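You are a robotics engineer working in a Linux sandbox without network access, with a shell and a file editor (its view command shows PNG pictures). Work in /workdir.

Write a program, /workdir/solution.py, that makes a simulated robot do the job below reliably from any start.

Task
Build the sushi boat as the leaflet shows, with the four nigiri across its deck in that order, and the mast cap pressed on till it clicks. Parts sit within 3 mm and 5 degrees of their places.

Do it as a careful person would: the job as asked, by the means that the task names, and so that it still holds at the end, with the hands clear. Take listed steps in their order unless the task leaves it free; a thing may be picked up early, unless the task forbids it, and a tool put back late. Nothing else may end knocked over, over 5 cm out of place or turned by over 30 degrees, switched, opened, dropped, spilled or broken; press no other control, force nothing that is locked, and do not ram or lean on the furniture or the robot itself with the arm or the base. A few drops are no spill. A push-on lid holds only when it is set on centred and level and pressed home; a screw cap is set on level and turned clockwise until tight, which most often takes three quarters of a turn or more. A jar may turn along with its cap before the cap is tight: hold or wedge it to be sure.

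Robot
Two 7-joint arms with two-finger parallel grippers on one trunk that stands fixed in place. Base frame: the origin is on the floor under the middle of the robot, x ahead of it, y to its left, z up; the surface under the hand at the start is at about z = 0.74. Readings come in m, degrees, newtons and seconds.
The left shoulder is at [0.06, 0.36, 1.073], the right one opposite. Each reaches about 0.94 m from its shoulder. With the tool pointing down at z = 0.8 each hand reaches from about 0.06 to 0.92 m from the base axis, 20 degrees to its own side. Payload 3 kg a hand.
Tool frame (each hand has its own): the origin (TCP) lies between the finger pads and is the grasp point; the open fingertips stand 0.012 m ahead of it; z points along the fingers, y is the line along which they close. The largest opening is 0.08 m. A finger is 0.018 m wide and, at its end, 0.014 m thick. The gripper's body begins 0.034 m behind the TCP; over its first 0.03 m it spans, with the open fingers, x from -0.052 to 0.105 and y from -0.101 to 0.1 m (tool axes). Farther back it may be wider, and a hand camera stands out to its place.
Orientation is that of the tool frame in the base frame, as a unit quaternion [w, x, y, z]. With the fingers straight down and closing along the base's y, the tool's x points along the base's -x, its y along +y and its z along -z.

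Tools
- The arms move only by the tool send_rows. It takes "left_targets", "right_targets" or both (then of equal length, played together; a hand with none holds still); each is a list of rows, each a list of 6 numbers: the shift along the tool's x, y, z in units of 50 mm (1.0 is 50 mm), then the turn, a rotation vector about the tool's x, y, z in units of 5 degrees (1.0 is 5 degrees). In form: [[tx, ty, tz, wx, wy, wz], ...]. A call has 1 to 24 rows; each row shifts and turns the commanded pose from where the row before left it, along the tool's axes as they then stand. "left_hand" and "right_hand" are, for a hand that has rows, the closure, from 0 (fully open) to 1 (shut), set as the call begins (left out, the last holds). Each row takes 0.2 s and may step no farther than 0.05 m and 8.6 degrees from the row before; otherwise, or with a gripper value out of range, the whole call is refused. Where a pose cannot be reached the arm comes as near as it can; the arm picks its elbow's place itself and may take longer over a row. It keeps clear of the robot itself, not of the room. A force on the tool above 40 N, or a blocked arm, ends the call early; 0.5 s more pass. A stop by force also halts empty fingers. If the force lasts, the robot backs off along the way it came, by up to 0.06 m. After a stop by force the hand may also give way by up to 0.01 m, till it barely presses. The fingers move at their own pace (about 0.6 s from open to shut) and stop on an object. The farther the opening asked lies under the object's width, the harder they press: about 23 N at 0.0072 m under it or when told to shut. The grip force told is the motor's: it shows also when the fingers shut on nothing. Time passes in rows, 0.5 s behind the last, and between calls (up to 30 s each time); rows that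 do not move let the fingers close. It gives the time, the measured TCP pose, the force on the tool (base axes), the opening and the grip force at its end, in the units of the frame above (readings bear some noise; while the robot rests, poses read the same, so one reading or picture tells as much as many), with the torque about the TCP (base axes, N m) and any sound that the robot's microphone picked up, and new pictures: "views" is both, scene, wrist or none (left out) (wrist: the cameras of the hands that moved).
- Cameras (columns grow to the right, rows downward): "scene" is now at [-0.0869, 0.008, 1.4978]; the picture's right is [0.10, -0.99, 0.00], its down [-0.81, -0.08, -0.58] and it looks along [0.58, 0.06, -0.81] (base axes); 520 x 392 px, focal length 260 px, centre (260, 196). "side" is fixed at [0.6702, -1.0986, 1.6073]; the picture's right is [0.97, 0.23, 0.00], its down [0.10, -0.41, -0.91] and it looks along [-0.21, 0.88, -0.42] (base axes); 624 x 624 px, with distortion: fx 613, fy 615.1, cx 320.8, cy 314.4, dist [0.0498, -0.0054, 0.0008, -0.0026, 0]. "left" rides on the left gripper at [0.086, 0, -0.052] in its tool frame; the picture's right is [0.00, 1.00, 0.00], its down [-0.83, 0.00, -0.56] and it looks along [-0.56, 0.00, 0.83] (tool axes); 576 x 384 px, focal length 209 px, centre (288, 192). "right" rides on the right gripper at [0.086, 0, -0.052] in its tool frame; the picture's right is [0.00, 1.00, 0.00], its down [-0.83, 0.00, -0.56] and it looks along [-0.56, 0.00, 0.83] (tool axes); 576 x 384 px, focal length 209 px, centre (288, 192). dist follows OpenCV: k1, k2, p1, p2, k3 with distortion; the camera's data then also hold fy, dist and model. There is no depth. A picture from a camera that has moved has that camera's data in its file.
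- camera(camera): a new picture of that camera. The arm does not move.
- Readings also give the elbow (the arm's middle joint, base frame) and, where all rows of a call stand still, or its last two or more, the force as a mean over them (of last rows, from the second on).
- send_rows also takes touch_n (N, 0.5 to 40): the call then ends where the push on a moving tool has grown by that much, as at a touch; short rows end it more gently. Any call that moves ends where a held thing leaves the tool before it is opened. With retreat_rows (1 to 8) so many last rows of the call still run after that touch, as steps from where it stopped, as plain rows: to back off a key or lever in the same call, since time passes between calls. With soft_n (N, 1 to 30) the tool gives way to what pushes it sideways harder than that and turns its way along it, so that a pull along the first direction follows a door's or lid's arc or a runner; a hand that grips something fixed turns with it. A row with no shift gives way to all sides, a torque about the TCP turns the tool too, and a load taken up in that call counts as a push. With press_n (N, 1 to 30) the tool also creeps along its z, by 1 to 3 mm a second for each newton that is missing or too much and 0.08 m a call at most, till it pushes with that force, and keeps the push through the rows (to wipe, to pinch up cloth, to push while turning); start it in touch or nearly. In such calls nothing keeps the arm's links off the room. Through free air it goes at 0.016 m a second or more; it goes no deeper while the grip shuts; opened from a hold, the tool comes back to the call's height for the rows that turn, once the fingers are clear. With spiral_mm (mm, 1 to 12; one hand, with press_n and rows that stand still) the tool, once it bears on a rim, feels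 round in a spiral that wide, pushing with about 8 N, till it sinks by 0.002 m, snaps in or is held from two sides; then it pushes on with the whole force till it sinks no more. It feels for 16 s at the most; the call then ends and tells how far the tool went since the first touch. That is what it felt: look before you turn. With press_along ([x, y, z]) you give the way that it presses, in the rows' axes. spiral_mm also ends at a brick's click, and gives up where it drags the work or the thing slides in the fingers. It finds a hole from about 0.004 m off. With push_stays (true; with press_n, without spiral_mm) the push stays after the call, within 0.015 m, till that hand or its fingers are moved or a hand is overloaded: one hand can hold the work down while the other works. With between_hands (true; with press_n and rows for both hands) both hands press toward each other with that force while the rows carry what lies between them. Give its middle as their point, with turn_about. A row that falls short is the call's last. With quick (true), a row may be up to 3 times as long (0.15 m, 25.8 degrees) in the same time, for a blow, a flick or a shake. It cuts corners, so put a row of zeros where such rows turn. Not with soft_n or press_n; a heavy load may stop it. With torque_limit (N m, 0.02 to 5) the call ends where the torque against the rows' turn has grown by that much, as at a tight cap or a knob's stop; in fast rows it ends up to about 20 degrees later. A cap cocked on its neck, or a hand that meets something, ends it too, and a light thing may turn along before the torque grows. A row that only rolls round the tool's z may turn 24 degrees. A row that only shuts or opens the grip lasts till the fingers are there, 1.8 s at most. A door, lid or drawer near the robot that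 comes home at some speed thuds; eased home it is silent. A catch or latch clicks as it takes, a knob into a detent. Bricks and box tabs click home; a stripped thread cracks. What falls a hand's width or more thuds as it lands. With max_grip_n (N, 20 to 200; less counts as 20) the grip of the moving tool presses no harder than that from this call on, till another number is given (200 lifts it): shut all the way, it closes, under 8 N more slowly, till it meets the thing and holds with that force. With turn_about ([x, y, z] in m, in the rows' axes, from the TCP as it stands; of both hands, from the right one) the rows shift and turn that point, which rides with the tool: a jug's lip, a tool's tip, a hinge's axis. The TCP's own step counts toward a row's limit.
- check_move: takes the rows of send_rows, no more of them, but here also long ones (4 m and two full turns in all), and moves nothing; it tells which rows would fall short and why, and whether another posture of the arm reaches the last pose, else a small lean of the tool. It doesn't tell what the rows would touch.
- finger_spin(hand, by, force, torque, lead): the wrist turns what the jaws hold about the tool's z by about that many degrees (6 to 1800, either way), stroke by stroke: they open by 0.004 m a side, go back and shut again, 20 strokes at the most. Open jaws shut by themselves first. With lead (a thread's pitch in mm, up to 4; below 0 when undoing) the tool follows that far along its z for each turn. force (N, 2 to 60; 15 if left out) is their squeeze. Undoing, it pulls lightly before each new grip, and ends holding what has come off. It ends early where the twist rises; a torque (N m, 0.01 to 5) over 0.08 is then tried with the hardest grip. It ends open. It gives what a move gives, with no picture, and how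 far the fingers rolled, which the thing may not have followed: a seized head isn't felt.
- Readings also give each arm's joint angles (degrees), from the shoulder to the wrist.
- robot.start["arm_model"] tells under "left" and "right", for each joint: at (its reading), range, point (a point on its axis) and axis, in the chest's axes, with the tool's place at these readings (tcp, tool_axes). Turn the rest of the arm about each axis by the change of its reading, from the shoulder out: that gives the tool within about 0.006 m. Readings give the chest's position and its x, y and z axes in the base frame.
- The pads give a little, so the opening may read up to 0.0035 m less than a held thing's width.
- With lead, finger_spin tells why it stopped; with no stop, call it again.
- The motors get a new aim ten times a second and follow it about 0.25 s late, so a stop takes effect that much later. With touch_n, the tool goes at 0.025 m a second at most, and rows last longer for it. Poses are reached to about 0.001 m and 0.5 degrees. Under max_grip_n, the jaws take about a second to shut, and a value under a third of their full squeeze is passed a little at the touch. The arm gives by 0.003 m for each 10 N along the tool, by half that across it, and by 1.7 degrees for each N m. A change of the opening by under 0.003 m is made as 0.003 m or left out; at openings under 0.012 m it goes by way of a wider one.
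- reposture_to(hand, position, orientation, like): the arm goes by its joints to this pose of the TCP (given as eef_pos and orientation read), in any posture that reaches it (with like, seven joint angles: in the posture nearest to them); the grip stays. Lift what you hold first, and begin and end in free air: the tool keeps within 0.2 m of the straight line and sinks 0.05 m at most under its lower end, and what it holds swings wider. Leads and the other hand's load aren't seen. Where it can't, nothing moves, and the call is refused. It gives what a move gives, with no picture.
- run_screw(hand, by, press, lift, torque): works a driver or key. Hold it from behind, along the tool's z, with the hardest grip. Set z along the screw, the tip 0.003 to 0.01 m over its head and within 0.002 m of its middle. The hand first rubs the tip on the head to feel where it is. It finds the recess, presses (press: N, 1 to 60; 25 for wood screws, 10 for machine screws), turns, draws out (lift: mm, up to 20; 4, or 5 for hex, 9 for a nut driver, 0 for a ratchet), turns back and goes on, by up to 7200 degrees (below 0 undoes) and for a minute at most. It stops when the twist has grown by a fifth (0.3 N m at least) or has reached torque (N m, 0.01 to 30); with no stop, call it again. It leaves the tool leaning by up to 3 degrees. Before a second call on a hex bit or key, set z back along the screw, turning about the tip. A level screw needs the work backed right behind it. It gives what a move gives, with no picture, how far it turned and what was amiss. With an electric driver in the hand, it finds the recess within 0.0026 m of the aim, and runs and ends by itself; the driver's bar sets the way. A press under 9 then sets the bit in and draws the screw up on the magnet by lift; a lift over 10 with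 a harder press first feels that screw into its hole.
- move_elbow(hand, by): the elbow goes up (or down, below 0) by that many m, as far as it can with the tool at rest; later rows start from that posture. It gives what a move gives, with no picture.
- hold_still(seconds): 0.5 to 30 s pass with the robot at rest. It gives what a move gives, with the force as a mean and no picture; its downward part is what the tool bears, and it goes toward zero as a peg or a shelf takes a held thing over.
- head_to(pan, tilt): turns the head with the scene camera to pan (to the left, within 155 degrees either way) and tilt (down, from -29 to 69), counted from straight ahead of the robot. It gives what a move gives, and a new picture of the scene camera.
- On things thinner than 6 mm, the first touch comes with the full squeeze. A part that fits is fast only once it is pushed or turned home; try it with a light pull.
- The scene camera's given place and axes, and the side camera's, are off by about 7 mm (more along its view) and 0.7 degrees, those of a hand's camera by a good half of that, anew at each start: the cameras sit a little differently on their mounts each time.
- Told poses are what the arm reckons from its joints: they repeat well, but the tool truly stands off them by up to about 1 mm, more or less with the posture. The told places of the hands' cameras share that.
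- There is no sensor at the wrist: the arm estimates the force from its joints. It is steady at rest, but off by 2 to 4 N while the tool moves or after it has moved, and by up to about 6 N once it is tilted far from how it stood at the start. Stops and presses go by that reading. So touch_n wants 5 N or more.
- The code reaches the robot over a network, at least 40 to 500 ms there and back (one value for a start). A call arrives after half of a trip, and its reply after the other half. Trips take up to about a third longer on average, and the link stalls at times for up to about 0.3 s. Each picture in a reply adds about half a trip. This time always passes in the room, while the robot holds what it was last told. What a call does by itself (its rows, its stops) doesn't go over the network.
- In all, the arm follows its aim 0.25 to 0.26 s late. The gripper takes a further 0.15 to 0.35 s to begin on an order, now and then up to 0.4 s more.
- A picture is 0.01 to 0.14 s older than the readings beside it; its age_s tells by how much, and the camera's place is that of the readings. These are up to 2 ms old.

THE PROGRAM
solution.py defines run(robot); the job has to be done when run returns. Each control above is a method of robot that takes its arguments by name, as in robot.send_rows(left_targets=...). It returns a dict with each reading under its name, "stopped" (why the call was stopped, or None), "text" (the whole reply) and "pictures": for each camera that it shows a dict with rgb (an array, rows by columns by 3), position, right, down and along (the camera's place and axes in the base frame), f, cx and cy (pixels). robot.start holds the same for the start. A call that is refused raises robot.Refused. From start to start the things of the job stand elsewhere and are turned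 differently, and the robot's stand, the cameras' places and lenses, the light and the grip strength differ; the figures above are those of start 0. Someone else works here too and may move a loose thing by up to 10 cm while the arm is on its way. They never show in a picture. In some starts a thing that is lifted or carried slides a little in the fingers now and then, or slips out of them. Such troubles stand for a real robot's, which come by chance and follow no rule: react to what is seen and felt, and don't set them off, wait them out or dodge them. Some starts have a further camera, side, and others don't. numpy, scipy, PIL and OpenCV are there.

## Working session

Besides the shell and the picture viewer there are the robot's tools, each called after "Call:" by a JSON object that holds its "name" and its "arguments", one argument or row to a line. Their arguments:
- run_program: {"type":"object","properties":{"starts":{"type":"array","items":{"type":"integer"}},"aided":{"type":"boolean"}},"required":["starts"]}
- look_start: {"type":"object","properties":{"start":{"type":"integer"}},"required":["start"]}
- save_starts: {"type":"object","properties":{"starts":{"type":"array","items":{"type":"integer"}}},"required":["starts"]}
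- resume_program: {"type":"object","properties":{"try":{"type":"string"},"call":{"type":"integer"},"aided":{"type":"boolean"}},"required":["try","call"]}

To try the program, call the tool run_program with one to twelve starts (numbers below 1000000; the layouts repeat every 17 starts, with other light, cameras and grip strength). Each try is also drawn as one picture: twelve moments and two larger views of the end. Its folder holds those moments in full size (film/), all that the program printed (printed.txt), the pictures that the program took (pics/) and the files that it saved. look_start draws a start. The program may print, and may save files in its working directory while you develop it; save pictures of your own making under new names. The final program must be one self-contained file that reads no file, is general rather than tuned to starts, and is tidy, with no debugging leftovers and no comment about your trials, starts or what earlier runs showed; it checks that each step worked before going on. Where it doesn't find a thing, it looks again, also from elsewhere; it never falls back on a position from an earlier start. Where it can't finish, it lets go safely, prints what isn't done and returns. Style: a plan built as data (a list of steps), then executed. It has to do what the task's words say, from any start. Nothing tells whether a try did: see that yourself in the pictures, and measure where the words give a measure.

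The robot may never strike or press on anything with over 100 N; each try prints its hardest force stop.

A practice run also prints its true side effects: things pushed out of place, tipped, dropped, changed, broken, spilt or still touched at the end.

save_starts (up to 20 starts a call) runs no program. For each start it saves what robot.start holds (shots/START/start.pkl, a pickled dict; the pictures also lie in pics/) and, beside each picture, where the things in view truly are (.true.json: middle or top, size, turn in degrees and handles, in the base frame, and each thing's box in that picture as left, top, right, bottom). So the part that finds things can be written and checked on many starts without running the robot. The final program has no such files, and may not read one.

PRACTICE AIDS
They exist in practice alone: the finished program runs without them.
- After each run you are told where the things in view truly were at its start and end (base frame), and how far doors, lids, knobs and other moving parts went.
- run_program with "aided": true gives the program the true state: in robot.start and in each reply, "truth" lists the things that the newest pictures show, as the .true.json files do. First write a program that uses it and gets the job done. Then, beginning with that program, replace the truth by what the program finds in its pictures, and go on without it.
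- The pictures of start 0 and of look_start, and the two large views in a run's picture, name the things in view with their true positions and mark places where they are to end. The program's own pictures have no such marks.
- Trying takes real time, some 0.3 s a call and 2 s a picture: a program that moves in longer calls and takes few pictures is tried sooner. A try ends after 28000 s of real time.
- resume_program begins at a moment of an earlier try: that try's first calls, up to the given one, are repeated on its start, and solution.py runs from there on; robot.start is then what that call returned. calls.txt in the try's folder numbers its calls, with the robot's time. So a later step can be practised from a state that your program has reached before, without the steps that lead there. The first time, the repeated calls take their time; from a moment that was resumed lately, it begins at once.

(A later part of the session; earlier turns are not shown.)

```bash
cd /workdir; cat src/h_find.py src/m_plan.py
```

```text
# ---------------------------------------------------------------- finding things

WORK_AREA = np.array([(0.22, -0.7), (0.86, 0.7)])
LEVELS = TABLE + np.array([0, 12, 26, HULL_TOP - 12, HULL_TOP]) * MM
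merit_of = itemgetter(1)


class Search:
    """Tries poses of a thing, within a radius of a point, against the colours in some pictures."""

    def __init__(self, thing, views, scene, near=UP, radius=np.inf):
        self.thing, self.shape, self.views, self.scene = thing, thing.shape, views, scene
        self.near, self.radius = near, radius
        skin, probes = self.shape.skin, self.shape.probes
        self.points, self.normals = skin.points[probes], skin.normals[probes]
        materials, self.layers = np.unique(skin.colours[probes], return_inverse=True)
        self.maps = [view.evidence(materials, scene) for view in views]

    def scores(self, poses):
        """For each pose: the evidence for it, and the most that these pictures could give."""
        total, most = np.zeros((2, len(poses)))
        points, normals = self.points.T.astype(np.float32), self.normals.T.astype(np.float32)
        for view, maps in zip(self.views, self.maps):
            local = view.frame(self.thing) @ poses
            middles = self.middles(local)
            near = view.lens.covers(middles + [0, 0, 2 * self.shape.radius], 0)
            local = local[near].astype(np.float32)
            x, y, z = (local[:, :3, :3] @ points + local[:, :3, 3:]).transpose(1, 0, 2)
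            scale = np.float32(view.lens.focal) / np.maximum(z, 0.01)
            columns, rows = (np.clip(value * scale + np.float32(centre + 0.5), 0, int(size - 1)).astype(np.int32)
                             for value, centre, size in zip((x, y), view.lens.centre, view.lens.size))
            facing = -((local[:, None, :3, 3] @ local[:, :3, :3])[:, 0] @ normals + (points * normals).sum(axis=0))
            weights, values = np.maximum(facing, 0), maps[self.layers, rows, columns]
            share = 1 / np.linalg.norm(middles[near], axis=1) / len(self.layers)
            total[near] += share * (weights * (values + 0.2 * (values != 0))).sum(axis=1)
            most[near] += share * (weights * (values != 0)).sum(axis=1)
        return total, most

    def middles(self, poses):
        return poses[:, :3, :3] @ self.shape.middle + poses[:, :3, 3]

    def possible(self, poses):
        """Those of the poses that are in the work area and not inside another thing; a leaflet faces the robot."""
        middles = self.middles(poses)
        free = ((middles[:, :2] > WORK_AREA[0]) & (middles[:, :2] < WORK_AREA[1] + self.shape.radius / 2)).all(axis=1)
        free &= np.linalg.norm((middles - self.near)[:, :2], axis=1) < self.radius
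        points = self.points[:15] @ poses[:, :3, :3].transpose(0, 2, 1) + poses[:, None, :3, 3]
        free &= points[:, :, 2].min(axis=1) > TABLE - 6 * MM
        if self.thing.name == 'leaflet':
            free &= poses[:, 0, 1] > 0.7
        for other in self.scene:
            back = inverse(other.pose)
            free &= ~other.shape.contains(apply(back, middles), 3 * MM)
            free[free] = other.shape.contains(apply(back, points[free]), -3 * MM).sum(axis=1) < 4
        return poses[free]

    def guesses(self, layer, lifts, lean, count):
        """Poses that put some point of one material on the line of sight through a pixel of its colour."""
        rays, chances = [], []
        for view, maps in zip(self.views, self.maps):
            labels = cv2.connectedComponents((cv2.blur(maps[layer], (3, 3)) > 0.3).astype(np.uint8))[1]
            rows, columns = np.nonzero(labels)
            chances.append(np.minimum(1, (100 / np.bincount(labels.ravel())[labels[rows, columns]]) ** 0.5))
            sights = np.c_[(np.c_[columns, rows] - view.lens.centre) / view.lens.focal, np.ones(len(rows))]
            rays.append(np.c_[np.tile(view.pose[:3, 3], (len(rows), 1)), sights @ view.pose[:3, :3].T])
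        rays, chances = np.vstack(rays), np.concatenate(chances)
        if not len(rays):
            return np.zeros((0, 4, 4))
        rays = RANDOM.choice(rays, 8 * count, p=chances / chances.sum())
        resting = [raised(rest, TABLE + lift * MM - self.shape.lowest(rest))
                   for rest in self.thing.rests or [np.eye(4)] for lift in lifts]
        poses = RANDOM.choice(resting, len(rays))
        spins = Rotation.from_rotvec(np.outer(RANDOM.uniform(0, 2 * np.pi, len(rays)), UP))
        leans = Rotation.from_rotvec(RANDOM.normal(size=(len(rays), 3)) * lean * DEG)
        poses[:, :3, :3] = (spins * leans).as_matrix() @ poses[:, :3, :3]
        points = RANDOM.choice(self.points[self.layers == layer], len(rays))
        points = (poses[:, :3, :3] @ points[..., None])[..., 0] + poses[:, :3, 3]
        reach = (points[:, 2] - rays[:, 2]) / np.minimum(rays[:, 5], -0.01)
        poses[:, :3, 3] += rays[:, :3] + reach[:, None] * rays[:, 3:] - points
        return self.possible(poses)[:count]

    def varied(self, poses, steps):
        """The poses, each shifted and turned about the middle of the thing's colours by its step."""
        result = poses.copy()
        result[:, :3, :3] = Rotation.from_rotvec(steps[:, 3:]).as_matrix() @ poses[:, :3, :3]
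        result[:, :3, 3] += steps[:, :3] + (poses - result)[:, :3, :3] @ self.points.mean(axis=0)
        return result

    def climb(self, poses, slack, rounds, brood=32):
        """Moves each pose, again and again, to the mean of the best among others near it."""
        spread = np.tile(slack * FIT_UNITS, (len(poses), 1))
        for _ in range(rounds):
            steps = RANDOM.normal(size=(len(poses), brood, 6)) * spread[:, None]
            scores = self.scores(self.varied(np.repeat(poses, brood, axis=0), steps.reshape(-1, 6)))[0]
            best = np.take_along_axis(steps, np.argsort(-scores.reshape(-1, brood, 1), axis=1)[:, :6], axis=1)
            poses = self.varied(poses, best.mean(axis=1))
            spread = 0.55 * spread + 0.42 * np.sqrt((best ** 2).mean(axis=1))
        return poses

    def distinct(self, poses, count, distance, angle):
        """The best of the poses, without those that are near a better one."""
        poses, chosen = poses[np.argsort(-self.scores(poses)[0])], []
        while len(poses) and len(chosen) < count:
            chosen.append(poses[0])
            twins = (poses[0] @ self.thing.spins)[:, :3, :3].reshape(-1, 9)
            cosines = ((poses[:, :3, :3].reshape(-1, 9) @ twins.T).max(axis=1) - 1) / 2
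            distances = np.linalg.norm(self.middles(poses) - self.middles(poses[:1]), axis=1)
            poses = poses[(distances > distance) | (cosines < np.cos(angle * DEG))]
        return np.reshape(chosen, (-1, 4, 4))

    def alternatives(self, pose):
        """Poses that are easily mistaken for this one: slid along the thing's length, or turned round."""
        offsets = np.linspace(-0.5, 0.5, 41) * self.shape.radius
        offset = offsets[self.scores(pose @ np.array([shift(x) for x in offsets]))[0].argmax()]
        poses = [pose @ shift(offset)] if abs(offset) > 8 * MM else []
        if self.thing.folds == 1:
            poses.append(pose @ turn('z', 180))
        if tilt_of(pose) > 60:
            poses += [self.varied(pose[None], np.array([[0, 0, 0, 0, 0, k * np.pi / 2]]))[0] for k in (1, 2, 3)]
        return poses

    def edge_matches(self, pose):
        return sum(trace.match(3)[1].sum() for trace in traces(self.thing.at(pose), self.views, self.scene))

    def swept(self, pose):
        """The pose turned about the colour at the thing's tip, with its foot on the table, to where its edges show."""
        tip = self.points.mean(axis=0)
        place = apply(pose, tip)
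        tilt = np.arccos(np.clip((place[2] - TABLE - 6 * MM) / tip[2], -1, 1)) / DEG
        poses = np.array([shift(*place) @ turn('z', angle) @ turn('y', tilt) @ shift(*-tip) for angle in range(0, 360, 2)])
        return max(self.possible(poses), key=self.edge_matches, default=pose)

    def slid(self, pose):
        """The pose fitted to the edges, and slid along the thing's length to where most of them show."""
        trial = self.thing.at(pose)
        fit_resting(trial, self.views, self.scene)
        return max((trial.pose @ shift(x * MM) for x in range(-140, 141, 5)), key=self.edge_matches)

    def candidates(self, lifts, effort, lean):
        radius = np.linalg.norm(np.ptp(self.points, axis=0)) / 2
        step = np.clip(radius / MM / 12, min(4, radius / MM / 4), None)
        slack = np.array([step, step, min(step, 3), 8, 8, 15] if self.thing.rests else [step, step, 0, 0, 0, 8])
        counts = 10 * effort * np.bincount(self.layers)
        poses = np.vstack([self.guesses(layer, lifts, lean, count) for layer, count in enumerate(counts)])
        poses = self.distinct(poses, 24 * effort, radius / 2, 30)
        for rounds, count, scale in ((5, 6 * effort, 1), (14, 4 * effort, 0.6)):
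            if len(poses):
                poses = self.distinct(self.possible(self.climb(poses, slack * scale, rounds)), count, radius / 4, 20)
        by_edges = {'mast': self.swept, 'leaflet': self.slid}.get(self.thing.name)
        return [by_edges(pose) for pose in poses[:4]] if by_edges else list(poses)

    def judge(self, pose):
        """The pose fitted to the edges, and how well colours and edges bear it out (0 if they don't).

        Where the thing was last seen, its edges are enough: glare or shade may hide its colours.
        """
        trial = self.thing.at(pose)
        support = fit_resting(trial, self.views, self.scene)
        (total,), (most,) = self.scores(trial.pose[None])
        if self.thing.pose is not None and support > 0.5 and np.less(apart(trial.pose, self.thing.pose), (0.004, 5)).all():
            total = max(total, 0.2 * most)
        DBG.append((trial.name, trial.pose, total, most, support))
        shown = most > 0.06 * len(self.views) ** 0.5 and support > trial.sharpness
        shown = shown and total > most * (0.15 if support < 0.6 else -0.1) and len(self.possible(trial.pose[None]))
        return trial.pose, (total + 0.2 * most) * support ** 2 * shown


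def levelled(thing):
    """The thing's pose set flat on the surface that it seems to rest on."""
    ups = np.vstack([(rest @ thing.spins)[:, 2, :3] for rest in thing.rests or [np.eye(4)]]) @ thing.pose[:3, :3].T
    up = ups[ups[:, 2].argmax()]
    axis = np.cross(up, UP)
    pose = nudged(thing, np.r_[0, 0, 0, unit(axis) * np.arctan2(np.linalg.norm(axis), up[2]) / DEG])
    lifts = LEVELS - thing.shape.lowest(pose)
    return raised(pose, lifts[np.abs(lifts).argmin()])


def fit_resting(thing, views, scene):
    """Fits a thing to the edges in the pictures, as lying flat unless it clearly leans; gives the support."""
    flat, leaning = thing.at(levelled(thing)), thing.at(thing.pose)
    support, thing.pose = fit(flat, LEVEL, views, scene), flat.pose
    other = 0.92 * fit(leaning, FREE, views, scene) if thing.rests else 0
    distance, angle = apart(leaning.pose, levelled(leaning))
    clearly = other > support + (0 if angle > 6 or distance > 4 * MM else 0.15)
    if clearly and thing.shape.lowest(leaning.pose) > TABLE - 4 * MM:
        support, thing.pose = other, leaning.pose
    return support


def shows(thing, views, scene):
    """Whether the pictures show the thing at its pose: by its edges, or by some of them and by its colours."""
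    trial = thing.at(thing.pose)
    adjust({trial: 3 * STEADY}, views, scene)
    support = edge_support(trial, views, scene)
    (colour,), _ = Search(trial, views, scene).scores(trial.pose[None])
    return support > 0.5 or (support > 0.6 * thing.sharpness and colour > 0.025 * len(views))


def find(thing, views, scene, lifts, near, radius):
    """The pose at which both the colours and the edges show the thing, or None; lifts are heights (mm) to try."""
    search = Search(thing, views, scene, near, radius)
    for effort, lean in ((2, 0), (6, 0), (6, 30))[:3 if thing.rests else 2]:
        poses = search.candidates(lifts, effort, lean) + ([] if thing.pose is None else [thing.pose])
        best = max(map(search.judge, poses), key=merit_of, default=(None, 0))
        if merit_of(best):
            for _ in range(2):
                best = max([best, *map(search.judge, search.alternatives(best[0]))], key=merit_of)
            return best[0]
    return None


# ---------------------------------------------------------------- choosing grips
# A room is the gap beside each finger and the margin round the hand (mm), and the cost of working that tightly.

ROOMS_TO_TAKE = ((9, 8, 0), (6, 4, 1), (3, 2, 3))
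ROOMS_TO_LEAVE = ((4, 5, 0), (3, 2, 1.5))
ROOMS_TO_KEEP = (*ROOMS_TO_TAKE, (2.5, 0.5, 5))
CAMERA_PLACE, LINE_OF_SIGHT = np.array([(0.086, 0, -0.052), (-0.56, 0, 0.83)])  # in the frame of the tool
RISES = np.array([0, 8, 16, 26, 40, 60, 80]) * MM
FINGERTIP = grips((0, 0, 12), 0, (0, 20, 40))
MEETING_PLACES = ((0.52, 0, 0.96), (0.52, 0, 1.1))
HOPELESS = 35  # the cost from which on any other way is worth a try
cost_of = attrgetter('cost')


@dataclass
class Hold:
    """A way for an arm to have its fingers round a thing that is at this pose."""
    grip: Grip
    pose: np.ndarray
    opening: float
    cost: float
    arm: Arm = None
    parking: bool = False
    onward: 'Hold' = None  # by which the other arm takes the thing over

    @property
    def tool(self):
        return self.pose @ self.grip.pose


def clear_holds(thing, pose, choices, obstacles, rooms):
    """The holds to which the hand can come straight down without touching anything else."""
    obstacles = obstacles[np.linalg.norm(obstacles - pose[:3, 3], axis=1) < 0.32]
    tree = cKDTree(obstacles)
    for grip in choices:
        spun = pose @ thing.spins
        rolls, downs = np.abs(spun[:, 2, :3] @ grip.pose[:3, 1]), -spun[:, 2, :3] @ grip.pose[:3, 2]
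        camera_down = spun[:, 2, :3] @ grip.pose[:3, :3] @ LINE_OF_SIGHT < -0.25
        for k in np.flatnonzero((rolls < min(rolls.min() + 0.04, 0.7)) & (downs > -0.35) & camera_down):
            for gap, margin, cost in rooms:
                hold = Hold(grip, spun[k], min(grip.width + 2 * gap * MM, FULLY_OPEN),
                            grip.cost + cost + 5 * (1 - max(downs[k], 0.5)))
                hand = hand_shape(round(hold.opening / MM), margin)
                if all(hand.clearance(raised(hold.tool, rise), obstacles, MM) > 0 for rise in RISES):
                    sight = np.linspace(apply(raised(hold.tool, 0.04), CAMERA_PLACE), hold.tool[:3, 3], 20)[:-3]
                    yield replace(hold, cost=hold.cost + 3 * (tree.query(sight)[0].min() < 5 * MM))
                    break


def holds(thing, pose, choices, arms, obstacles, rooms):
    """The clear holds that the arms can reach, the cheapest first."""
    clear, result = list(clear_holds(thing, pose, choices, obstacles, rooms)), []
    for arm in arms if clear else []:
        tools = np.array([hold.tool for hold in clear])
        postures, strain = arm.chain.postures(tools)
        higher = postures
        for rise in (0.04, 0.08):
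            higher, reached = arm.chain.solve(shift(z=rise) @ tools, higher, rounds=20)
            strain += np.where(reached & (higher[:, 3] < 162 * DEG), arm.chain.strain(higher) / 2, np.inf)
        strain = strain / 3 + 20 * np.maximum(0, -arm.outward * tools[:, 1, 3] - 0.15)
        strain += [2 * thing.misses[arm, hold.grip] ** 3 for hold in clear]
        result += [replace(hold, arm=arm, cost=hold.cost + extra) for hold, posture, extra in zip(clear, postures, strain)
                   if np.isfinite(extra) and arm.links_clear(posture, obstacles)]
    return sorted(result, key=cost_of)


def cheapest(options):
    """An option is a cost, the hold by which to take a thing and the hold by which to leave it."""
    return min(options, key=itemgetter(0), default=(np.inf, None, None))


def best_pair(takes, leaves):
    """The cheapest way to take a thing and leave it with one arm and one grip."""
    return cheapest((take.cost + leave.cost, take, leave) for take in takes for leave in leaves
                    if take.arm is leave.arm and take.grip is leave.grip)


def best_grips(found):
    return list(dict.fromkeys(hold.grip for hold in found))[:24]


def tipped(thing, pose):
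    """The pose, and those from which the thing still falls back into it, each with its cost."""
    for angle in (0, -12, 12, -22, 22) if thing.soft else (0,):
        leaning = pose @ turn('y', angle)
        yield raised(leaning, TABLE - thing.shape.lowest(leaning)), abs(angle) / 4


def detour(scene, thing, rest, takes, leaves):
    """The cheapest way to park a thing, lying like rest, where it can be taken as one of the leaves needs it."""
    obstacles, options = scene.obstacles(thing), []
    first, second = ({hold.arm for hold in found} for found in (takes, leaves))
    for spot in scene.free_spots(thing, takes[0].tool[:3, 3]) if takes else []:
        for pose in scene.parking_poses(thing, rest, spot):
            again = holds(thing, pose, best_grips(leaves), second, obstacles, ROOMS_TO_TAKE)
            onward = best_pair(again, leaves)[0] if leaves else 0
            for leaning, extra in tipped(thing, pose) if np.isfinite(onward) else []:
                cost, take, leave = best_pair(takes, holds(thing, leaning, best_grips(takes), first, obstacles, ROOMS_TO_LEAVE))
                if take:
                    options.append((cost + extra + onward + 4, take, replace(leave, parking=True)))
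        if any(cost < takes[0].cost + 14 for cost, _, _ in options):
            break
    return cheapest(options)


def hands_clear(first, second):
    """Whether two hands can each come to their hold and leave it while the other is at its own."""
    hand, other = (hand_shape(round(hold.opening / MM), 0) for hold in (first, second))
    ways = (shift(z=one) @ inverse(first.tool) @ second.tool @ shift(z=-two)
            for one, two in ((0, 0), (0, 0.03), (0, 0.06), (0.03, 0), (0.06, 0)))
    return not any(hand.contains(apply(way, other.skin.points), 10 * MM).any() for way in ways)


def meetings(first, second):
    """Poses in which to hold a thing out so that the hands of these two holds come from their own sides."""
    between = (first.tool + second.tool)[:3, 3] / 2
    across = Rotation.align_vectors([(0, first.arm.outward, 0)], [(second.tool - first.tool)[:3, 2]])[0]
    facing = from_vector(np.r_[0, 0, 0, across.as_rotvec()]) @ shift(*-between)
    return np.array([shift(*place) @ turn('y', angle) @ facing for place in MEETING_PLACES for angle in range(0, 360, 30)])


def relay(scene, thing, takes, arms):
    """The cheapest way to take a thing and pass it to the other hand, which grips it from its top."""
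    obstacles, options = scene.obstacles(thing), []
    from_top = [grip for grip in thing.grips if grip.final and grip.pose[2, 2] < -0.99]
    pairs = sorted(itertools.product(takes[:12], from_top), key=lambda pair: pair[0].cost + pair[1].cost)
    for (take, grip), spin in itertools.product(pairs, thing.spins[::thing.folds // 8 + 1]):
        giving = replace(take, pose=np.eye(4))
        taking = Hold(grip, spin, grip.width + 0.018, grip.cost, next(arm for arm in arms if arm is not take.arm))
        if len(options) < 6 and hands_clear(giving, taking):
            poses = meetings(giving, taking)
            strains = sum(hold.arm.strains(poses @ hold.tool, obstacles) for hold in (giving, taking))
            strains += [10 * (pose[2, 3] - TABLE) if thing.shape.clearance(pose, obstacles) > 0.025 else np.inf
                        for pose in poses]
            if np.isfinite(strains.min()):
                options.append((take.cost + grip.cost + strains.min(), take,
                                replace(giving, pose=poses[strains.argmin()], onward=taking)))
    return cheapest(options)


def choose(scene, thing, goal, arms, direct=True):
    """The holds by which to take a thing and to leave it: at its goal if that is easy, else parked on the way."""
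    obstacles = scene.obstacles(thing)
    takes = holds(thing, thing.pose, thing.grips, arms, obstacles, ROOMS_TO_TAKE)
    leaves = holds(thing, goal, [grip for grip in thing.grips if grip.final], arms, obstacles, ROOMS_TO_LEAVE)
    best = best_pair(takes, leaves if direct else [])
    if thing.rests and leaves and best[0] > leaves[0].cost + 7:
        best = cheapest([best, detour(scene, thing, thing.rests[0], takes, leaves)])
    if best[0] > HOPELESS and tilt_of(thing.pose) > 60 and not thing.soft:
        best = cheapest([best, relay(scene, thing, takes, arms)])
    if best[0] > HOPELESS and thing.rests:
        best = cheapest([best, detour(scene, thing, thing.rests[-1], takes, [])])
    return best


def way_out(scene, thing, arms):
    """For a thing that lies too near others to be gripped: a fingertip hold on its top, and a pull that frees it."""
    obstacles, points = scene.obstacles(thing), apply(thing.pose, thing.shape.skin.points)
    top = points[points[:, 2] > points[:, 2].max() - 2 * MM]
    room = np.minimum(cKDTree(obstacles[:, :2]).query(top[:, :2])[0], 0.03)
    point = top[np.argmax(room - 0.3 * np.linalg.norm(top - thing.middle, axis=1))]
    tips = holds(replace(thing, folds=12), shift(*point), FINGERTIP, arms, obstacles, ROOMS_TO_LEAVE)
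    tightest = min(thing.shape.clearance(raised(thing.pose, 4 * MM), obstacles), 0)
    for distance, angle in itertools.product((0.03, 0.06, 0.09, 0.12, 0.15), np.arange(12) * 30 * DEG):
        way = line(np.eye(4), shift(distance * np.cos(angle), distance * np.sin(angle)), 0.01, 6)[1:]
        tip = next((tip for tip in tips if all(tip.arm.clearance(pull @ tip.tool, obstacles, 0, 1) > 0 for pull in way)), None)
        if (tip and all(thing.shape.clearance(raised(pull @ thing.pose, 4 * MM), obstacles) > tightest for pull in way)
                and scene.on_ground(apply(way[-1], thing.middle[None]))[0]
                and holds(thing, way[-1] @ thing.pose, thing.grips, arms, obstacles, ROOMS_TO_TAKE[:2])):
            return tip, way[-1]
    raise Setback(f'found no way to grip the {thing.name}')
```

```bash
cd /workdir; ls runs/042_start115; cat runs/042_start115/printed.txt | tail; tail -22 runs/042_start115/calls.txt | cut -c1-200; cat dev/log.py
```

```text
calls.txt
film
film.png
pics
printed.txt
solution.py
618 Setback: a finger met something at the tuna
848 Setback: the tuna has slipped
405 847.8 s send_rows
406 848.9 s send_rows
407 850.2 s send_rows
408 851.3 s send_rows
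409 852.4 s send_rows
410 853.5 s send_rows
411 854.5 s send_rows
412 855.7 s send_rows
413 857.5 s send_rows
414 860.1 s send_rows
415 861.9 s reposture_to
416 863.4 s send_rows
417 864.6 s send_rows
418 867.9 s reposture_to
419 869.4 s send_rows
420 870.5 s send_rows
421 873.9 s reposture_to
422 875.4 s send_rows
423 876.5 s send_rows
424 884.1 s reposture_to
425 885.6 s send_rows
426 886.7 s send_rows


# ---- development logging (not part of the final program)
import pickle, time, traceback
DBG = []
LOG = []
REC = []
SEEN = {}
NOW = {'truth': None, 't': 0}
def note(*a):
    LOG.append('%6.1f ' % NOW['t'] + ' '.join(str(x) for x in a))
def vec(v):
    return '[' + ' '.join('%.1f' % x for x in v) + ']'
TN = {'hull': 'boat hull', 'deck': 'bamboo deck', 'cabin': 'boat cabin', 'roof': 'cabin roof', 'railing': 'boat railing', 'other railing': 'boat railing',
      'mast': 'boat mast', 'sail': 'boat sail', 'cap': 'mast cap', 'slate': 'sushi slate', 'leaflet': 'sushi boat leaflet', **{n: n + ' nigiri' for n in NIGIRI}}
def vs_truth(thing, pose):
    m = apply(pose, thing.shape.middle)
    c = [t for t in NOW['truth'] or [] if t['name'] == TN.get(thing.name)]
    if not c:
        return ''
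    t = min(c, key=lambda t: np.linalg.norm(m - t['centre']))
    d = (m - t['centre']) / MM
    if thing.name == 'hull':
        d[2] = (pose[2, 3] - 0.792) / MM
    per = 360 / min(thing.folds, 4)
    return 'err' + vec(d) + ' yaw%.1f tilt%.0f/%s' % ((np.arctan2(pose[1, 0], pose[0, 0]) / DEG - t['yaw'] + per / 2) % per - per / 2, tilt_of(pose), t.get('tilt'))
class Spy:
    def __init__(self, robot):
        self.r = robot; self.start = robot.start; self.Refused = robot.Refused; self.n = 0
    def __getattr__(self, name):
        def call(**k):
            self.n += 1
            try:
                rep = getattr(self.r, name)(**k)
            except self.Refused as e:
                note('REFUSED', name, str(e)[:150]); raise
            NOW['t'] = rep.get('time_s', NOW['t']); NOW['call'] = self.n
            if k.get('views'):
                NOW['truth'] = rep.get('truth')
                busy = [TN.get(a.load.name) for a in NOW['b'].arms if a.load] + [NOW.get('last')]
                NOW['last'] = busy[0]
                for t in NOW['truth'] or []:
                    was = SEEN.get(t['name'])
                    if was and t['name'] not in busy and t['name'] != 'boat railing' and np.linalg.norm(np.subtract(was, t['centre'])) > 0.0025:
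                        note('TRUTH', t['name'], 'moved', vec(np.subtract(t['centre'], was) / MM))
                    SEEN[t['name']] = t['centre']
            if rep.get('stopped') and 'as much as was asked' not in rep['stopped'] or rep.get('heard'):
                side = 'left' if 'left_targets' in k or k.get('hand') == 'left' else 'right'
                note('  stop:', str(rep.get('stopped'))[:60], 'heard', rep.get('heard'), 'F', vec(rep[side + '_contact_force']))
            return rep
        return call
def wrap(cls, name, before=None, after=None):
    f = getattr(cls, name)
    def g(*a, **k):
        if before: before(*a, **k)
        r = f(*a, **k)
        if after: after(r, *a, **k)
        return r
    setattr(cls, name, g)
VIEWS = []
def _pic(v, arm, *a):
    v.k = len(VIEWS); VIEWS.append(dict(side=arm.side, jpg=cv2.imencode('.png', v.rgb)[1], tool=v.tool, told=camera_pose(arm.reading['pictures'][arm.side]), read=arm.pose, opening=arm.opening, truth=NOW['truth'], t=NOW['t'], call=NOW.get('call')))
wrap(Arm, 'take_picture', after=_pic)
_track = track
def track(thing, slack, views, scene):
    p = thing.pose; s0 = edge_support(thing, views, scene); s = _track(thing, slack, views, scene); NOW['fit'] = (p, thing.pose, s, s0); return s
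def state(b):
    return {n: (t.pose, t.held) for n, t in b.scene.things.items()}
def _refit0(b, thing, slack, views):
    REC.append(dict(kind='refit', name=thing.name, slack=slack, views=[v.k for v in views], state=state(b)))
def delta(thing, p, q):
    return vec(np.r_[(apply(q @ inverse(p), thing.at(p).pivot) - thing.at(p).pivot) / MM, to_vector(q @ inverse(p))[3:] / DEG])
def _refit(r, b, thing, slack, views):
    p, q, s, s0 = NOW['fit']; REC[-1]['result'] = (q, s)
    note(' #%d' % (len(REC) - 1), thing.name, 'held' * thing.held, '%.2f>%.2f' % (s0, s), '' if r else 'REJECTED', delta(thing, p, q), vs_truth(thing, views[-1].tool @ p if thing.held else q))
wrap(Builder, 'refit', _refit0, _refit)
def _load0(b, arm, view):
    NOW['prior'] = arm.load.pose
    REC.append(dict(kind='load', name=arm.load.name, views=[view.k], state=state(b), ref=NOW['ref']))
def _load(r, b, arm, view):
    thing = arm.load; p = NOW['prior']; REC[-1]['result'] = (thing.pose, 0); took = thing.pose is not p
    note(' #%d' % (len(REC) - 1), thing.name, 'ASKEW gap%.1f' % (arm.opening / MM) * (not r), 'held %.2f' % edge_support(thing.at(p), [view], b.scene.known()), vs_truth(thing, view.tool @ p),
         *(['SLID %.2f' % edge_support(thing, [view], b.scene.known()), delta(thing, p, thing.pose), vs_truth(thing, view.tool @ thing.pose)] if took else []))
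wrap(Builder, 'follow_load', _load0, _load)
wrap(Arm, 'squeeze_gently', after=lambda r, a, *x: note('  squeezed', '%.1f/%.1f' % (a.opening / MM, a.read('finger_force'))))
def _spot0(b, thing, views, *a):
    DBG.clear(); NOW['was'] = thing.pose
    REC.append(dict(kind='spot', name=thing.name, args=a, views=[v.k for v in views], state=state(b)))
def _spot(r, b, thing, views, *a):
    d = [x for x in DBG if x[1] is thing.pose]; REC[-1]['result'] = (thing.pose if r else None, 0)
    mv = np.linalg.norm(thing.middle - thing.at(NOW['was']).middle) / MM if r and NOW['was'] is not None else 0
    note(' #%d spot' % (len(REC) - 1), thing.name, len(views), 'views', ('ratio%.2f sup%.2f moved%.0f ' % (d[0][2] / d[0][3], d[0][4], mv) + vs_truth(thing, thing.pose)) if r else 'NOT FOUND')
    if mv > 12: print('moved:', thing.name, round(mv), 'at', NOW['t'])
wrap(Builder, 'spot', _spot0, _spot)
wrap(Builder, 'approach', lambda b, t, h: note('APPROACH', t.name, h.arm.side, 'cost%.1f' % h.cost, 'w%.0f open%.0f' % (h.grip.width / MM, h.opening / MM), 'lean%.0f' % (180 - tilt_of(h.tool)), vec(h.grip.pose[:3, 3] / MM), 'call', NOW.get('call')))
wrap(Builder, 'grasp', lambda b, t, h, d: (note('GRASP', t.name), NOW.update(ref=len(VIEWS) + 1)), lambda r, b, t, h, d: note('  gap%.1f force%.1f' % (h.arm.opening / MM, h.arm.read('finger_force')), 'in hand', delta(t, inverse(h.grip.pose), t.pose)))
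wrap(Builder, 'park', lambda b, a, *x: note('PARK', a.load.name))
wrap(Builder, 'insert', lambda b, a, s: note('INSERT', s.part, 'call', NOW.get('call')))
wrap(Builder, 'search', lambda b, t, *x: note('SEARCH', t.name))
wrap(Builder, 'lower', lambda b, *x: NOW.update(pecks=len(SETTLE)), lambda r, b, a, p, *x: note('  lowered', r, 'pecks', len(SETTLE) - NOW['pecks'], 'at', vec(to_vector(inverse(p) @ a.pose @ a.load.pose) / FIT_UNITS)))
wrap(Builder, 'shows', after=lambda r, b, t, *v: note('  shows', r, 'v%d %.2f col%.3f' % (v[-1].k, edge_support(t, v, b.scene.known()), Search(t, v, b.scene.known(t)).scores(t.pose[None])[0][0] / len(v))))
wrap(Arm, 'move', lambda a, *x, **k: NOW.update(f0=a.read('contact_force')), lambda r, a, g, *x, **k: r or note('  touch', vec((a.pose - g)[:3, 3] / MM), 'F', vec(NOW['f0']), vec(a.read('contact_force'))))
wrap(Builder, 'line_up', after=lambda r, b, a, s, sp: a.load.hangs and note('  lined up', delta(a.load, inverse(a.taken.grip.pose), a.load.pose), vs_truth(a.load, a.pose @ a.load.pose)))
wrap(Builder, 'recover', lambda b: note('RECOVER'))
def _rel(b, a, o):
    note('RELEASE', a.load.name, 'F', vec(a.read('contact_force')))
wrap(Builder, 'release', _rel)
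wrap(Builder, 'in_place', after=lambda r, b, s, *x: note('IN PLACE' if r else 'NOT IN PLACE', s.part))
wrap(Arm, 'press', after=lambda r, a, f: note('press', f, vec(a.pose[:3, 3] / MM), a.sounds))
def _settle0(a, goal):
    NOW['n0'] = NOW.get('call')
wrap(Arm, 'settle', _settle0, lambda r, a, goal: SETTLE.append((NOW['call'] - NOW['n0'], *to_vector(inverse(goal) @ a.pose) / FIT_UNITS)))
SETTLE = []
_print = print
def print(*a):
    note('PRINT', *a); _print('%.0f' % NOW['t'], *a)
_Builder_init = Builder.__init__
def _init(b, robot):
    _Builder_init(b, robot); NOW['b'] = b
Builder.__init__ = _init
_run = run
def run(robot):
    t0 = time.process_time()
    try:
        _run(Spy(robot))
    except Exception:
        _print(traceback.format_exc()[-1200:])
    finally:
        b = NOW['b']
        open('log.txt', 'w').write('\n'.join(LOG) + '\n')
        start = {k: v for k, v in robot.start.items() if k != 'pictures'}
        for k in range(0, len(VIEWS), 60):
            pickle.dump(VIEWS[k:k + 60], open('views%02d.pkl' % (k // 60), 'wb'))
        pickle.dump(dict(rec=REC, settle=SETTLE, start=start, cams={a.side: (a.camera.nominal, a.camera.mount) for a in b.arms}, end=state(b)), open('rec.pkl', 'wb'))
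        _print('cpu %.0f s, %d pictures' % (time.process_time() - t0, len(VIEWS)))
wrap(Builder, 'hand_over', lambda b, g: note('HAND OVER', g.load.name, g.side, 'call', NOW.get('call')), lambda r, b, g: note('  handed', *[(a.load.name, delta(a.load, inverse(a.taken.grip.pose), a.load.pose), vs_truth(a.load, a.pose @ a.load.pose)) for a in b.arms if a.load]))
wrap(Builder, 'close_on', lambda b, t, h: t.held and note('  offered', vs_truth(t, h.pose)))
wrap(Builder, 'pull_out', lambda b, t: note('PULL OUT', t.name, 'call', NOW.get('call')))
wrap(Builder, 'shed', lambda b, a: note('SHED', a.load.name, 'gap%.1f' % (a.opening / MM)))
wrap(Builder, 'undone', lambda b, s: note('INSPECT call', NOW.get('call')), lambda r, b, s: note('UNDONE', [x.part for x in r]))
```

```bash
cd /workdir; cat src/j_arm.py src/f_view.py
```

```text
# ---------------------------------------------------------------- moving an arm

ROW_UNITS = np.repeat([0.05, 5 * DEG], 3)
STILL = [0.0] * 6
FULLY_OPEN = 0.08


def rows_along(poses):
    return [(to_vector(inverse(a) @ b) / ROW_UNITS).tolist() for a, b in zip(poses, poses[1:])]


def camera_pose(picture):
    return from_axes(picture['position'], [picture['right'], picture['down'], picture['along']])


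class Arm:
    def __init__(self, robot, side):
        self.robot, self.side, self.reading = robot, side, robot.start
        start = robot.start
        self.chain = Chain(start['arm_model'][side], from_axes(start['chest position'], start['chest axes']))
        picture = start['pictures'][side]
        self.camera = Camera(Lens(picture), inverse(self.pose) @ camera_pose(picture))
        self.outward = 1 if side == 'left' else -1
        self.home = shift(0.38, 0.5 * self.outward, 1.08) @ POINT_DOWN
        self.aim, self.sounds, self.stalls, self.gripped = self.pose, '', 0, 0
        self.load = self.taken = self.leave = None  # what it holds, how it took that and how it is to leave it

    def read(self, name):
        return self.reading[f'{self.side}_{name}']

    @property
    def pose(self):
        pose = shift(*self.read('eef_pos'))
        pose[:3, :3] = Rotation.from_quat(np.roll(self.read('orientation'), -1)).as_matrix()
        return pose

    @property
    def joints(self):
        return np.array(self.read('joint angles')) * DEG

    @property
    def opening(self):
        return self.read('finger_gap')

    @property
    def at_home(self):
        return apart(self.aim, self.home)[0] < 0.02

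    def feels(self, force=0.35):
        """Whether the fingers press on something with this force (N); a doubtful reading is taken again."""
        readings = [self.read('finger_force')]
        while len(readings) < 4 and abs(np.mean(readings) - force) < 0.7:
            self.send([STILL])
            readings.append(self.read('finger_force'))
        return self.opening > 3 * MM and np.mean(readings) > force

    def take_picture(self):
        if self.side not in self.reading.get('pictures', {}):
            self.send([STILL], views='wrist')
        picture = self.reading['pictures'][self.side]
        tool = camera_pose(picture) @ inverse(self.camera.nominal)
        tool[:3, 3] = self.pose[:3, 3]
        return View(self.camera, picture['rgb'], tool, self.opening)

    def send(self, rows, **options):
        """Plays the rows and tells why they were stopped, if they were."""
        for first in range(0, len(rows), 24):
            self.reading = self.robot.send_rows(**{f'{self.side}_targets': rows[first:first + 24]}, **options)
            self.sounds += str(self.reading.get('heard') or '')
            if self.reading['stopped']:
                break
        return self.reading['stopped']

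    def move(self, goal, stride=0.03, touch=None, rest=2):
        """Goes in a straight line. Tells whether it got there: with touch (N) it ends at a touch instead."""
        rows = rows_along(line(self.aim, goal, stride, 6)) + [STILL] * rest
        stopped = self.send(rows, **({'touch_n': touch} if touch else {}))
        if stopped and 'as much as was asked' in stopped:
            fine = line(self.aim, goal, 0.2 * MM, 6)
            self.aim = min(fine, key=lambda pose: np.linalg.norm((pose - self.pose)[:3, 3]))
            return False
        self.aim = self.pose if stopped else goal
        if stopped:
            raise Setback(stopped)
        return True

    def settle(self, goal):
        """Goes to a pose in free air. The arm ignores tiny steps, so each try comes in from a little way off."""
        aside = raised(goal, 3 * MM) @ turn('z', 1.2)
        for _ in range(3):
            rows = rows_along(line(self.aim, aside, 0.005, 6)) + [STILL, *rows_along([aside, goal]), STILL]
            stopped = self.send(rows, touch_n=15)
            self.aim = self.pose
            distance, angle = apart(self.pose, goal)
            if stopped or distance > 6 * MM or angle > 3:
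                raise Setback(stopped or 'the arm fell short')
            if distance < 0.6 * MM and angle < 0.2:
                break

    def set_fingers(self, opening):
        closure = float(np.clip(1 - opening / FULLY_OPEN, 0, 1))
        if self.send([STILL] * 4, **{f'{self.side}_hand': closure}):
            self.aim = self.pose

    def squeeze_gently(self, width, opening):
        """The jaws bite hard on a thing that is much wider than asked, so each try asks just a little less."""
        for depth in np.arange(-0.3, 5.5, 0.3):
            self.set_fingers(width - depth * MM)
            if self.feels(1.1):
                return
            self.set_fingers(opening)

    def press(self, force, rows=10):
        """Pushes along the fingers with this force (N)."""
        start = self.aim
        self.send([STILL] * rows, press_n=force)
        sunk = (inverse(start) @ self.pose)[2, 3] + 0.55 * MM * abs(self.read('contact_force')[2])
        self.aim = start @ shift(z=sunk)

    def clearance(self, pose, obstacles, opening=None, margin=3):
        hand = hand_shape(round((self.opening if opening is None else opening) / MM), margin)
        return hand.clearance(pose, obstacles)

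    def links_clear(self, joints, obstacles):
        """Whether forearm and wrist keep off the other arm's column, the table and the obstacles in these postures."""
        tools, points, _ = self.chain.forward(joints)
        elbow, wrist, knuckle = points[:, 3], points[:, 4], tools[:, :3, 3] - 0.21 * tools[:, :3, 2]
        column = self.chain.points[0] * [1, -1, 1]
        if np.linalg.norm((np.vstack([wrist, knuckle, tools[:, :3, 3]]) - column)[:, :2], axis=1).min() < 0.21:
            return False
        for centres, radius in ((wrist, 0.105), (np.vstack([(elbow + wrist) / 2, (elbow + 3 * wrist) / 4, knuckle]), 0.08)):
            bottom = centres[:, 2].min() - radius
            if bottom < TABLE or (cKDTree(centres).query(obstacles[obstacles[:, 2] > bottom][::3])[0] < radius).any():
                return False
        return True

    def strains(self, tools, obstacles):
        """The strain of having the tool at each of these poses; inf where it can't be there."""
        postures, strains = self.chain.postures(tools)
        free = [self.links_clear(posture, obstacles) and self.clearance(tool, obstacles) > 0.02
                for tool, posture in zip(tools, postures)]
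        return np.where(free, strains, np.inf)

    def body(self):
        """Points on the hand and on what it holds."""
        clouds = [hand_shape(round(self.opening / MM), 0).skin.points]
        clouds += [apply(self.load.pose, self.load.shape.skin.points)] if self.load else []
        return apply(self.pose, np.vstack(clouds))

    def passes(self, poses, obstacles, margin):
        """Whether the hand and its load keep the margin from the obstacles at all these poses."""
        return all(self.clearance(pose, obstacles) > margin and
                   (not self.load or self.load.shape.clearance(pose @ self.load.pose, obstacles) > margin)
                   for pose in poses)

    def legs(self, start, end, depth=3):
        """Postures to pass on the way between two, so that the tool stays near the straight line."""
        path = np.linspace(start, end, 13)
        tools = self.chain.forward(path)[0]
        straight = np.linspace(tools[0, :3, 3], tools[-1, :3, 3], 13)
        stray = tools[:, :3, 3] - straight
        if depth and (stray[:, 2].min() < -0.015 or np.abs(stray).max() > 0.08):
            middle, reached = self.chain.solve((shift(*-stray[6]) @ tools[6])[None], path[6:7], relax=0, rounds=15)
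            if reached[0]:
                return self.legs(start, middle[0], depth - 1) + self.legs(middle[0], end, depth - 1)
        return [end]

    def can_step(self, goal, obstacles):
        """Whether the goal is close by, with a straight way to it that is free."""
        distance, angle = apart(self.aim, goal)
        if distance > 0.13 or angle > 25:
            return False
        posture, reached = self.chain.solve(goal[None], [self.joints], relax=0, rounds=15)
        return (reached[0] and self.links_clear(posture, obstacles)
                and self.passes(line(self.aim, goal, 0.008, 4)[1:], obstacles, 0.005))

    def can_reach(self, goal, obstacles):
        return self.can_step(goal, obstacles) or any(self.routes(goal, obstacles))

    def routes(self, goal, obstacles):
        """Free ways to the goal, the lowest first: each is a pose to rise to and the postures to swing through."""
        posture, strain = self.chain.postures([goal])
        lowest = min(self.aim[2, 3], goal[2, 3])
        if not (np.isfinite(strain[0]) and self.links_clear(posture, obstacles)):
            return
        for level in np.arange(lowest, max(lowest, 1.15) + 0.01, 0.025):
            risen, over = (raised(pose, max(0, level - pose[2, 3])) for pose in (self.aim, goal))
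            if not self.passes([risen, over], obstacles, 0.015):
                continue
            ends, reached = self.chain.solve(np.array([risen, over]), [self.joints, posture[0]], relax=0, rounds=15)
            if not reached[1] or np.greater(apart(self.chain.forward(ends[0])[0][0], risen), (0.02, 6)).any():
                continue
            postures = self.legs(*ends)
            path = np.vstack([np.linspace(a, b, 2 + int(np.abs(b - a).max() / (2.5 * DEG)))
                              for a, b in zip([ends[0]] + postures, postures)])
            upright = line(self.aim, risen, 0.01, 6)[1:] + line(goal, over, 0.01, 6)
            if (self.passes(self.chain.forward(path)[0], obstacles, 0.015) and self.links_clear(path, obstacles)
                    and self.passes(upright, obstacles, 0)):
                yield risen, postures

    def swing(self, posture, splits=2):
        """Goes to a posture by the joints; a swing that is refused is tried in halves."""
        pose = self.chain.forward(posture)[0][0]
        orientation = np.roll(Rotation.from_matrix(pose[:3, :3]).as_quat(), 1)
        try:
            self.reading = self.robot.reposture_to(hand=self.side, position=pose[:3, 3].tolist(),
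                                                   orientation=orientation.tolist(), like=(posture / DEG).tolist())
        except self.robot.Refused:
            if not splits:
                self.chain.shunned.append(posture)
                raise
            self.swing((self.joints + posture) / 2, splits - 1)
            return self.swing(posture, splits - 1)
        self.aim = self.pose if self.reading['stopped'] else pose
        if self.reading['stopped']:
            raise Setback(self.reading['stopped'])

    def travel(self, goal, obstacles):
        """Rises as far as it must, swings over to the goal and comes down to it."""
        if self.can_step(goal, obstacles):
            return self.move(goal)
        for _ in range(3):
            risen, postures = next(self.routes(goal, obstacles), (None, None))
            if postures is None:
                break
            if risen[2, 3] > self.aim[2, 3] + MM:
                self.move(risen, rest=0)
            try:
                for posture in postures:
                    self.swing(posture)
            except self.robot.Refused:
                self.move(raised(self.aim, np.clip(1.15 - self.aim[2, 3], 0, 0.04)))
                continue
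            return self.move(goal)
        raise Setback('found no free way')


# ---------------------------------------------------------------- pictures

@dataclass(eq=False)
class Thing:
    """Its pose is in the base frame or, while it is held, in the frame of the tool."""
    name: str
    shape: Shape
    pose: np.ndarray = None
    held: bool = False
    folds: int = 1      # it is the same after so many equal turns about z
    rests: tuple = ()   # the ways it can lie, the proper one first; none for a thing that is never tilted
    falls: tuple = ()   # further ways in which it can lie after a fall
    grips: tuple = ()
    soft: bool = False
    hangs: bool = False  # so far below the fingers that the least swing counts
    sharpness: float = 0.33  # the least share of its edges that show in a picture
    misses: Counter = field(default_factory=Counter)  # how often an arm has failed with a grip

    @property
    def middle(self):
        return apply(self.pose, self.shape.middle)

    @property
    def pivot(self):
        return np.zeros(3) if self.held else self.middle

    @property
    def stands(self):
        """Whether it is upright, as it can be only in a hole or on a peg."""
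        return self.hangs and tilt_of(self.pose) < 10

    @cached_property
    def spins(self):
        return np.array([turn('z', 360 * k / self.folds) for k in range(self.folds)])

    def at(self, pose):
        return replace(self, pose=pose)

    def allow_falls(self):
        self.rests, self.falls = [*self.rests[:1], *self.falls, *self.rests[1:]], ()


class Camera:
    """A hand's camera: where it is said to sit on the tool, and where it has been found to sit."""

    def __init__(self, lens, nominal):
        self.lens, self.nominal, self.mount = lens, nominal, nominal

    def viewpoint(self, target, distance, bearing, elevation):
        """The tool's pose that makes the camera look at the target from this direction (degrees)."""
        tool = turn('z', bearing) @ turn('y', elevation - 56) @ POINT_DOWN
        camera = tool @ self.mount
        return shift(*(target - distance * camera[:3, 2] - camera[:3, 3])) @ tool


class View:
    def __init__(self, camera, rgb, tool, opening):
        self.camera, self.lens, self.rgb, self.tool = camera, camera.lens, rgb, tool
        self.image = rgb.astype(np.float32) / 255
        self.hand = Thing('hand', hand_shape(round(opening / MM) - 1, 3, whole=False), shift(z=MM), held=True)

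    @property
    def pose(self):
        return self.tool @ self.camera.mount

    def frame(self, thing):
        """What takes the frame that the thing's pose is given in to the camera's frame."""
        return inverse(self.camera.mount if thing.held else self.pose)

    def unhidden(self, points, others):
        """Which of these points in the camera's frame are in the picture, with nothing before them."""
        seen = self.lens.covers(points)
        for other in [self.hand, *others]:
            back = inverse(self.frame(other) @ other.pose)
            seen[seen] = ~other.shape.hides(apply(back, points[seen]), back[:3, 3])
        return seen

    def edges_of(self, thing, scene):
        """Indices of the thing's edge points that show here."""
        pose, edges = self.frame(thing) @ thing.pose, thing.shape.edges
        index = np.flatnonzero(edges.facing(inverse(pose)[:3, 3]))
        others = [other for other in scene if other.name != thing.name]
        return index[self.unhidden(apply(pose, edges.points[index]), [thing, *others])]

    def outline(self, thing, solid):
        """The pixels that a solid of a thing covers, as a polygon."""
        corners = apply(self.frame(thing) @ thing.pose, solid.corners)
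        ahead, behind = corners[corners[:, 2] > 0.01], corners[corners[:, 2] <= 0.01]
        cuts = [a + (b - a) * (a[2] - 0.01) / (a[2] - b[2]) for a in ahead for b in behind]
        pixels = self.lens.project(np.vstack([ahead, *cuts])) if len(ahead) else [(-9, -9)]
        return cv2.convexHull(np.round(pixels).astype(np.int32))

    def evidence(self, materials, scene):
        """How far each pixel speaks for each material; known things account for the pixels that they cover."""
        codes = self.rgb // 4 @ np.array([64 * 64, 64, 1])
        maps = np.array([odds(material, 'table')[codes] for material in materials])
        for layer in [maps[k] for k in np.flatnonzero(materials == 'rice')]:
            glare = cv2.morphologyEx((layer > 0).astype(np.uint8), cv2.MORPH_OPEN, np.ones((37, 37), np.uint8))
            layer[(cv2.dilate(glare, np.ones((37, 37), np.uint8)) > 0) & (layer > 0)] = -0.2
        for printed in [maps[k] for k in np.flatnonzero(materials == 'paper')]:
            printed[:] = cv2.morphologyEx(cv2.blur(printed, (5, 5)), cv2.MORPH_CLOSE, np.ones((35, 35), np.uint8))
        covers = {}
        for thing in [self.hand, *scene]:
            for solid in thing.shape.solids:
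                cover = covers.setdefault(solid.colour, np.zeros(codes.shape, np.uint8))
                cv2.fillConvexPoly(cover, self.outline(thing, solid), 1)
        for colour, cover in covers.items():
            inside = np.nonzero(cv2.dilate(cover, np.ones((3, 3), np.uint8)))
            for material, layer in zip(materials, maps):
                beyond = odds(material, colour)[codes[inside]] if colour else 0
                beyond, least = (1.4 * beyond - 0.4, -1) if colour == 'slate' else (2 * beyond - 1, 0)
                layer[inside] = np.maximum(np.minimum(layer[inside], beyond), least)
        maps[:, [0, -1]] = maps[:, :, [0, -1]] = 0
        return maps
```

```bash
cd /workdir; dmesg 2>/dev/null | tail -15; uptime; ls -la runs/042_start115/pics | tail -12; ls -la --time-style=full-iso runs/042_start115 runs/042_start116 runs/042_start114 | cut -c20-
```

```text
 21:46:20 up  4:18,  0 users,  load average: 0.00, 0.00, 0.01
-rw-r--r-- 1 agent agent    201 Jan  1  1970 452_left.json
-rw-r--r-- 1 agent agent 283376 Jan  1  1970 452_left.png
-rw-r--r-- 1 agent agent    201 Jan  1  1970 456_left.json
-rw-r--r-- 1 agent agent 285509 Jan  1  1970 456_left.png
-rw-r--r-- 1 agent agent    196 Jan  1  1970 467_left.json
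-rw-r--r-- 1 agent agent 287536 Jan  1  1970 467_left.png
-rw-r--r-- 1 agent agent    197 Jan  1  1970 471_left.json
-rw-r--r-- 1 agent agent 289029 Jan  1  1970 471_left.png
-rw-r--r-- 1 agent agent    201 Jan  1  1970 474_left.json
-rw-r--r-- 1 agent agent 285361 Jan  1  1970 474_left.png
-rw-r--r-- 1 agent agent    200 Jan  1  1970 477_left.json
-rw-r--r-- 1 agent agent 299505 Jan  1  1970 477_left.png


t agent     4096 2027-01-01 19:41:08.808414507 +0000 .
t agent     4096 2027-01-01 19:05:19.656311764 +0000 ..
t agent    16925 1970-01-01 00:00:00.000000000 +0000 calls.txt
t agent     4096 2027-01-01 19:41:08.556414495 +0000 film
t agent  1705094 1970-01-01 00:00:00.000000000 +0000 film.png
t agent    22368 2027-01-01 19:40:29.176828434 +0000 log.txt
t agent    20480 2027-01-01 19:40:16.768412019 +0000 pics
t agent       93 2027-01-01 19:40:29.248412616 +0000 printed.txt
t agent   189083 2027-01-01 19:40:29.244412616 +0000 rec.pkl
t agent   118566 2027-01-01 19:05:02.473605384 +0000 solution.py
t agent 20053129 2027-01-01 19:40:29.192412613 +0000 views00.pkl
t agent 18569989 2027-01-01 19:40:29.216412614 +0000 views01.pkl
t agent 20054714 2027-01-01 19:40:29.236412615 +0000 views02.pkl
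t agent 10259038 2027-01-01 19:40:29.242947603 +0000 views03.pkl



t agent    4096 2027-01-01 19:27:41.480375912 +0000 .
t agent    4096 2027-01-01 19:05:19.656311764 +0000 ..
t agent    9335 1970-01-01 00:00:00.000000000 +0000 calls.txt
t agent    4096 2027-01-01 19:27:41.388375907 +0000 film
t agent 1498841 1970-01-01 00:00:00.000000000 +0000 film.png
t agent   12288 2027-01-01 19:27:16.585428773 +0000 pics
t agent      82 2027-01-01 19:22:43.276361656 +0000 printed.txt
t agent  118566 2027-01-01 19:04:45.536632566 +0000 solution.py



t agent     4096 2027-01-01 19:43:35.592421524 +0000 .
t agent     4096 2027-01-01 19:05:19.656311764 +0000 ..
t agent    16952 1970-01-01 00:00:00.000000000 +0000 calls.txt
t agent     4096 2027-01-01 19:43:35.524421521 +0000 film
t agent  1582633 1970-01-01 00:00:00.000000000 +0000 film.png
t agent    23539 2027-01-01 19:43:01.538696361 +0000 log.txt
t agent    20480 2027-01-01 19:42:48.356419266 +0000 pics
t agent      284 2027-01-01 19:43:01.569690587 +0000 printed.txt
t agent   212938 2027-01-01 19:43:01.569690587 +0000 rec.pkl
t agent   118566 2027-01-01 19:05:01.211771394 +0000 solution.py
t agent 20399147 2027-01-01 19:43:01.544419897 +0000 views00.pkl
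t agent 19019068 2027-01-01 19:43:01.552419897 +0000 views01.pkl
t agent 20329040 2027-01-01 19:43:01.556419897 +0000 views02.pkl
t agent 16755329 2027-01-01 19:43:01.564419898 +0000 views03.pkl
```

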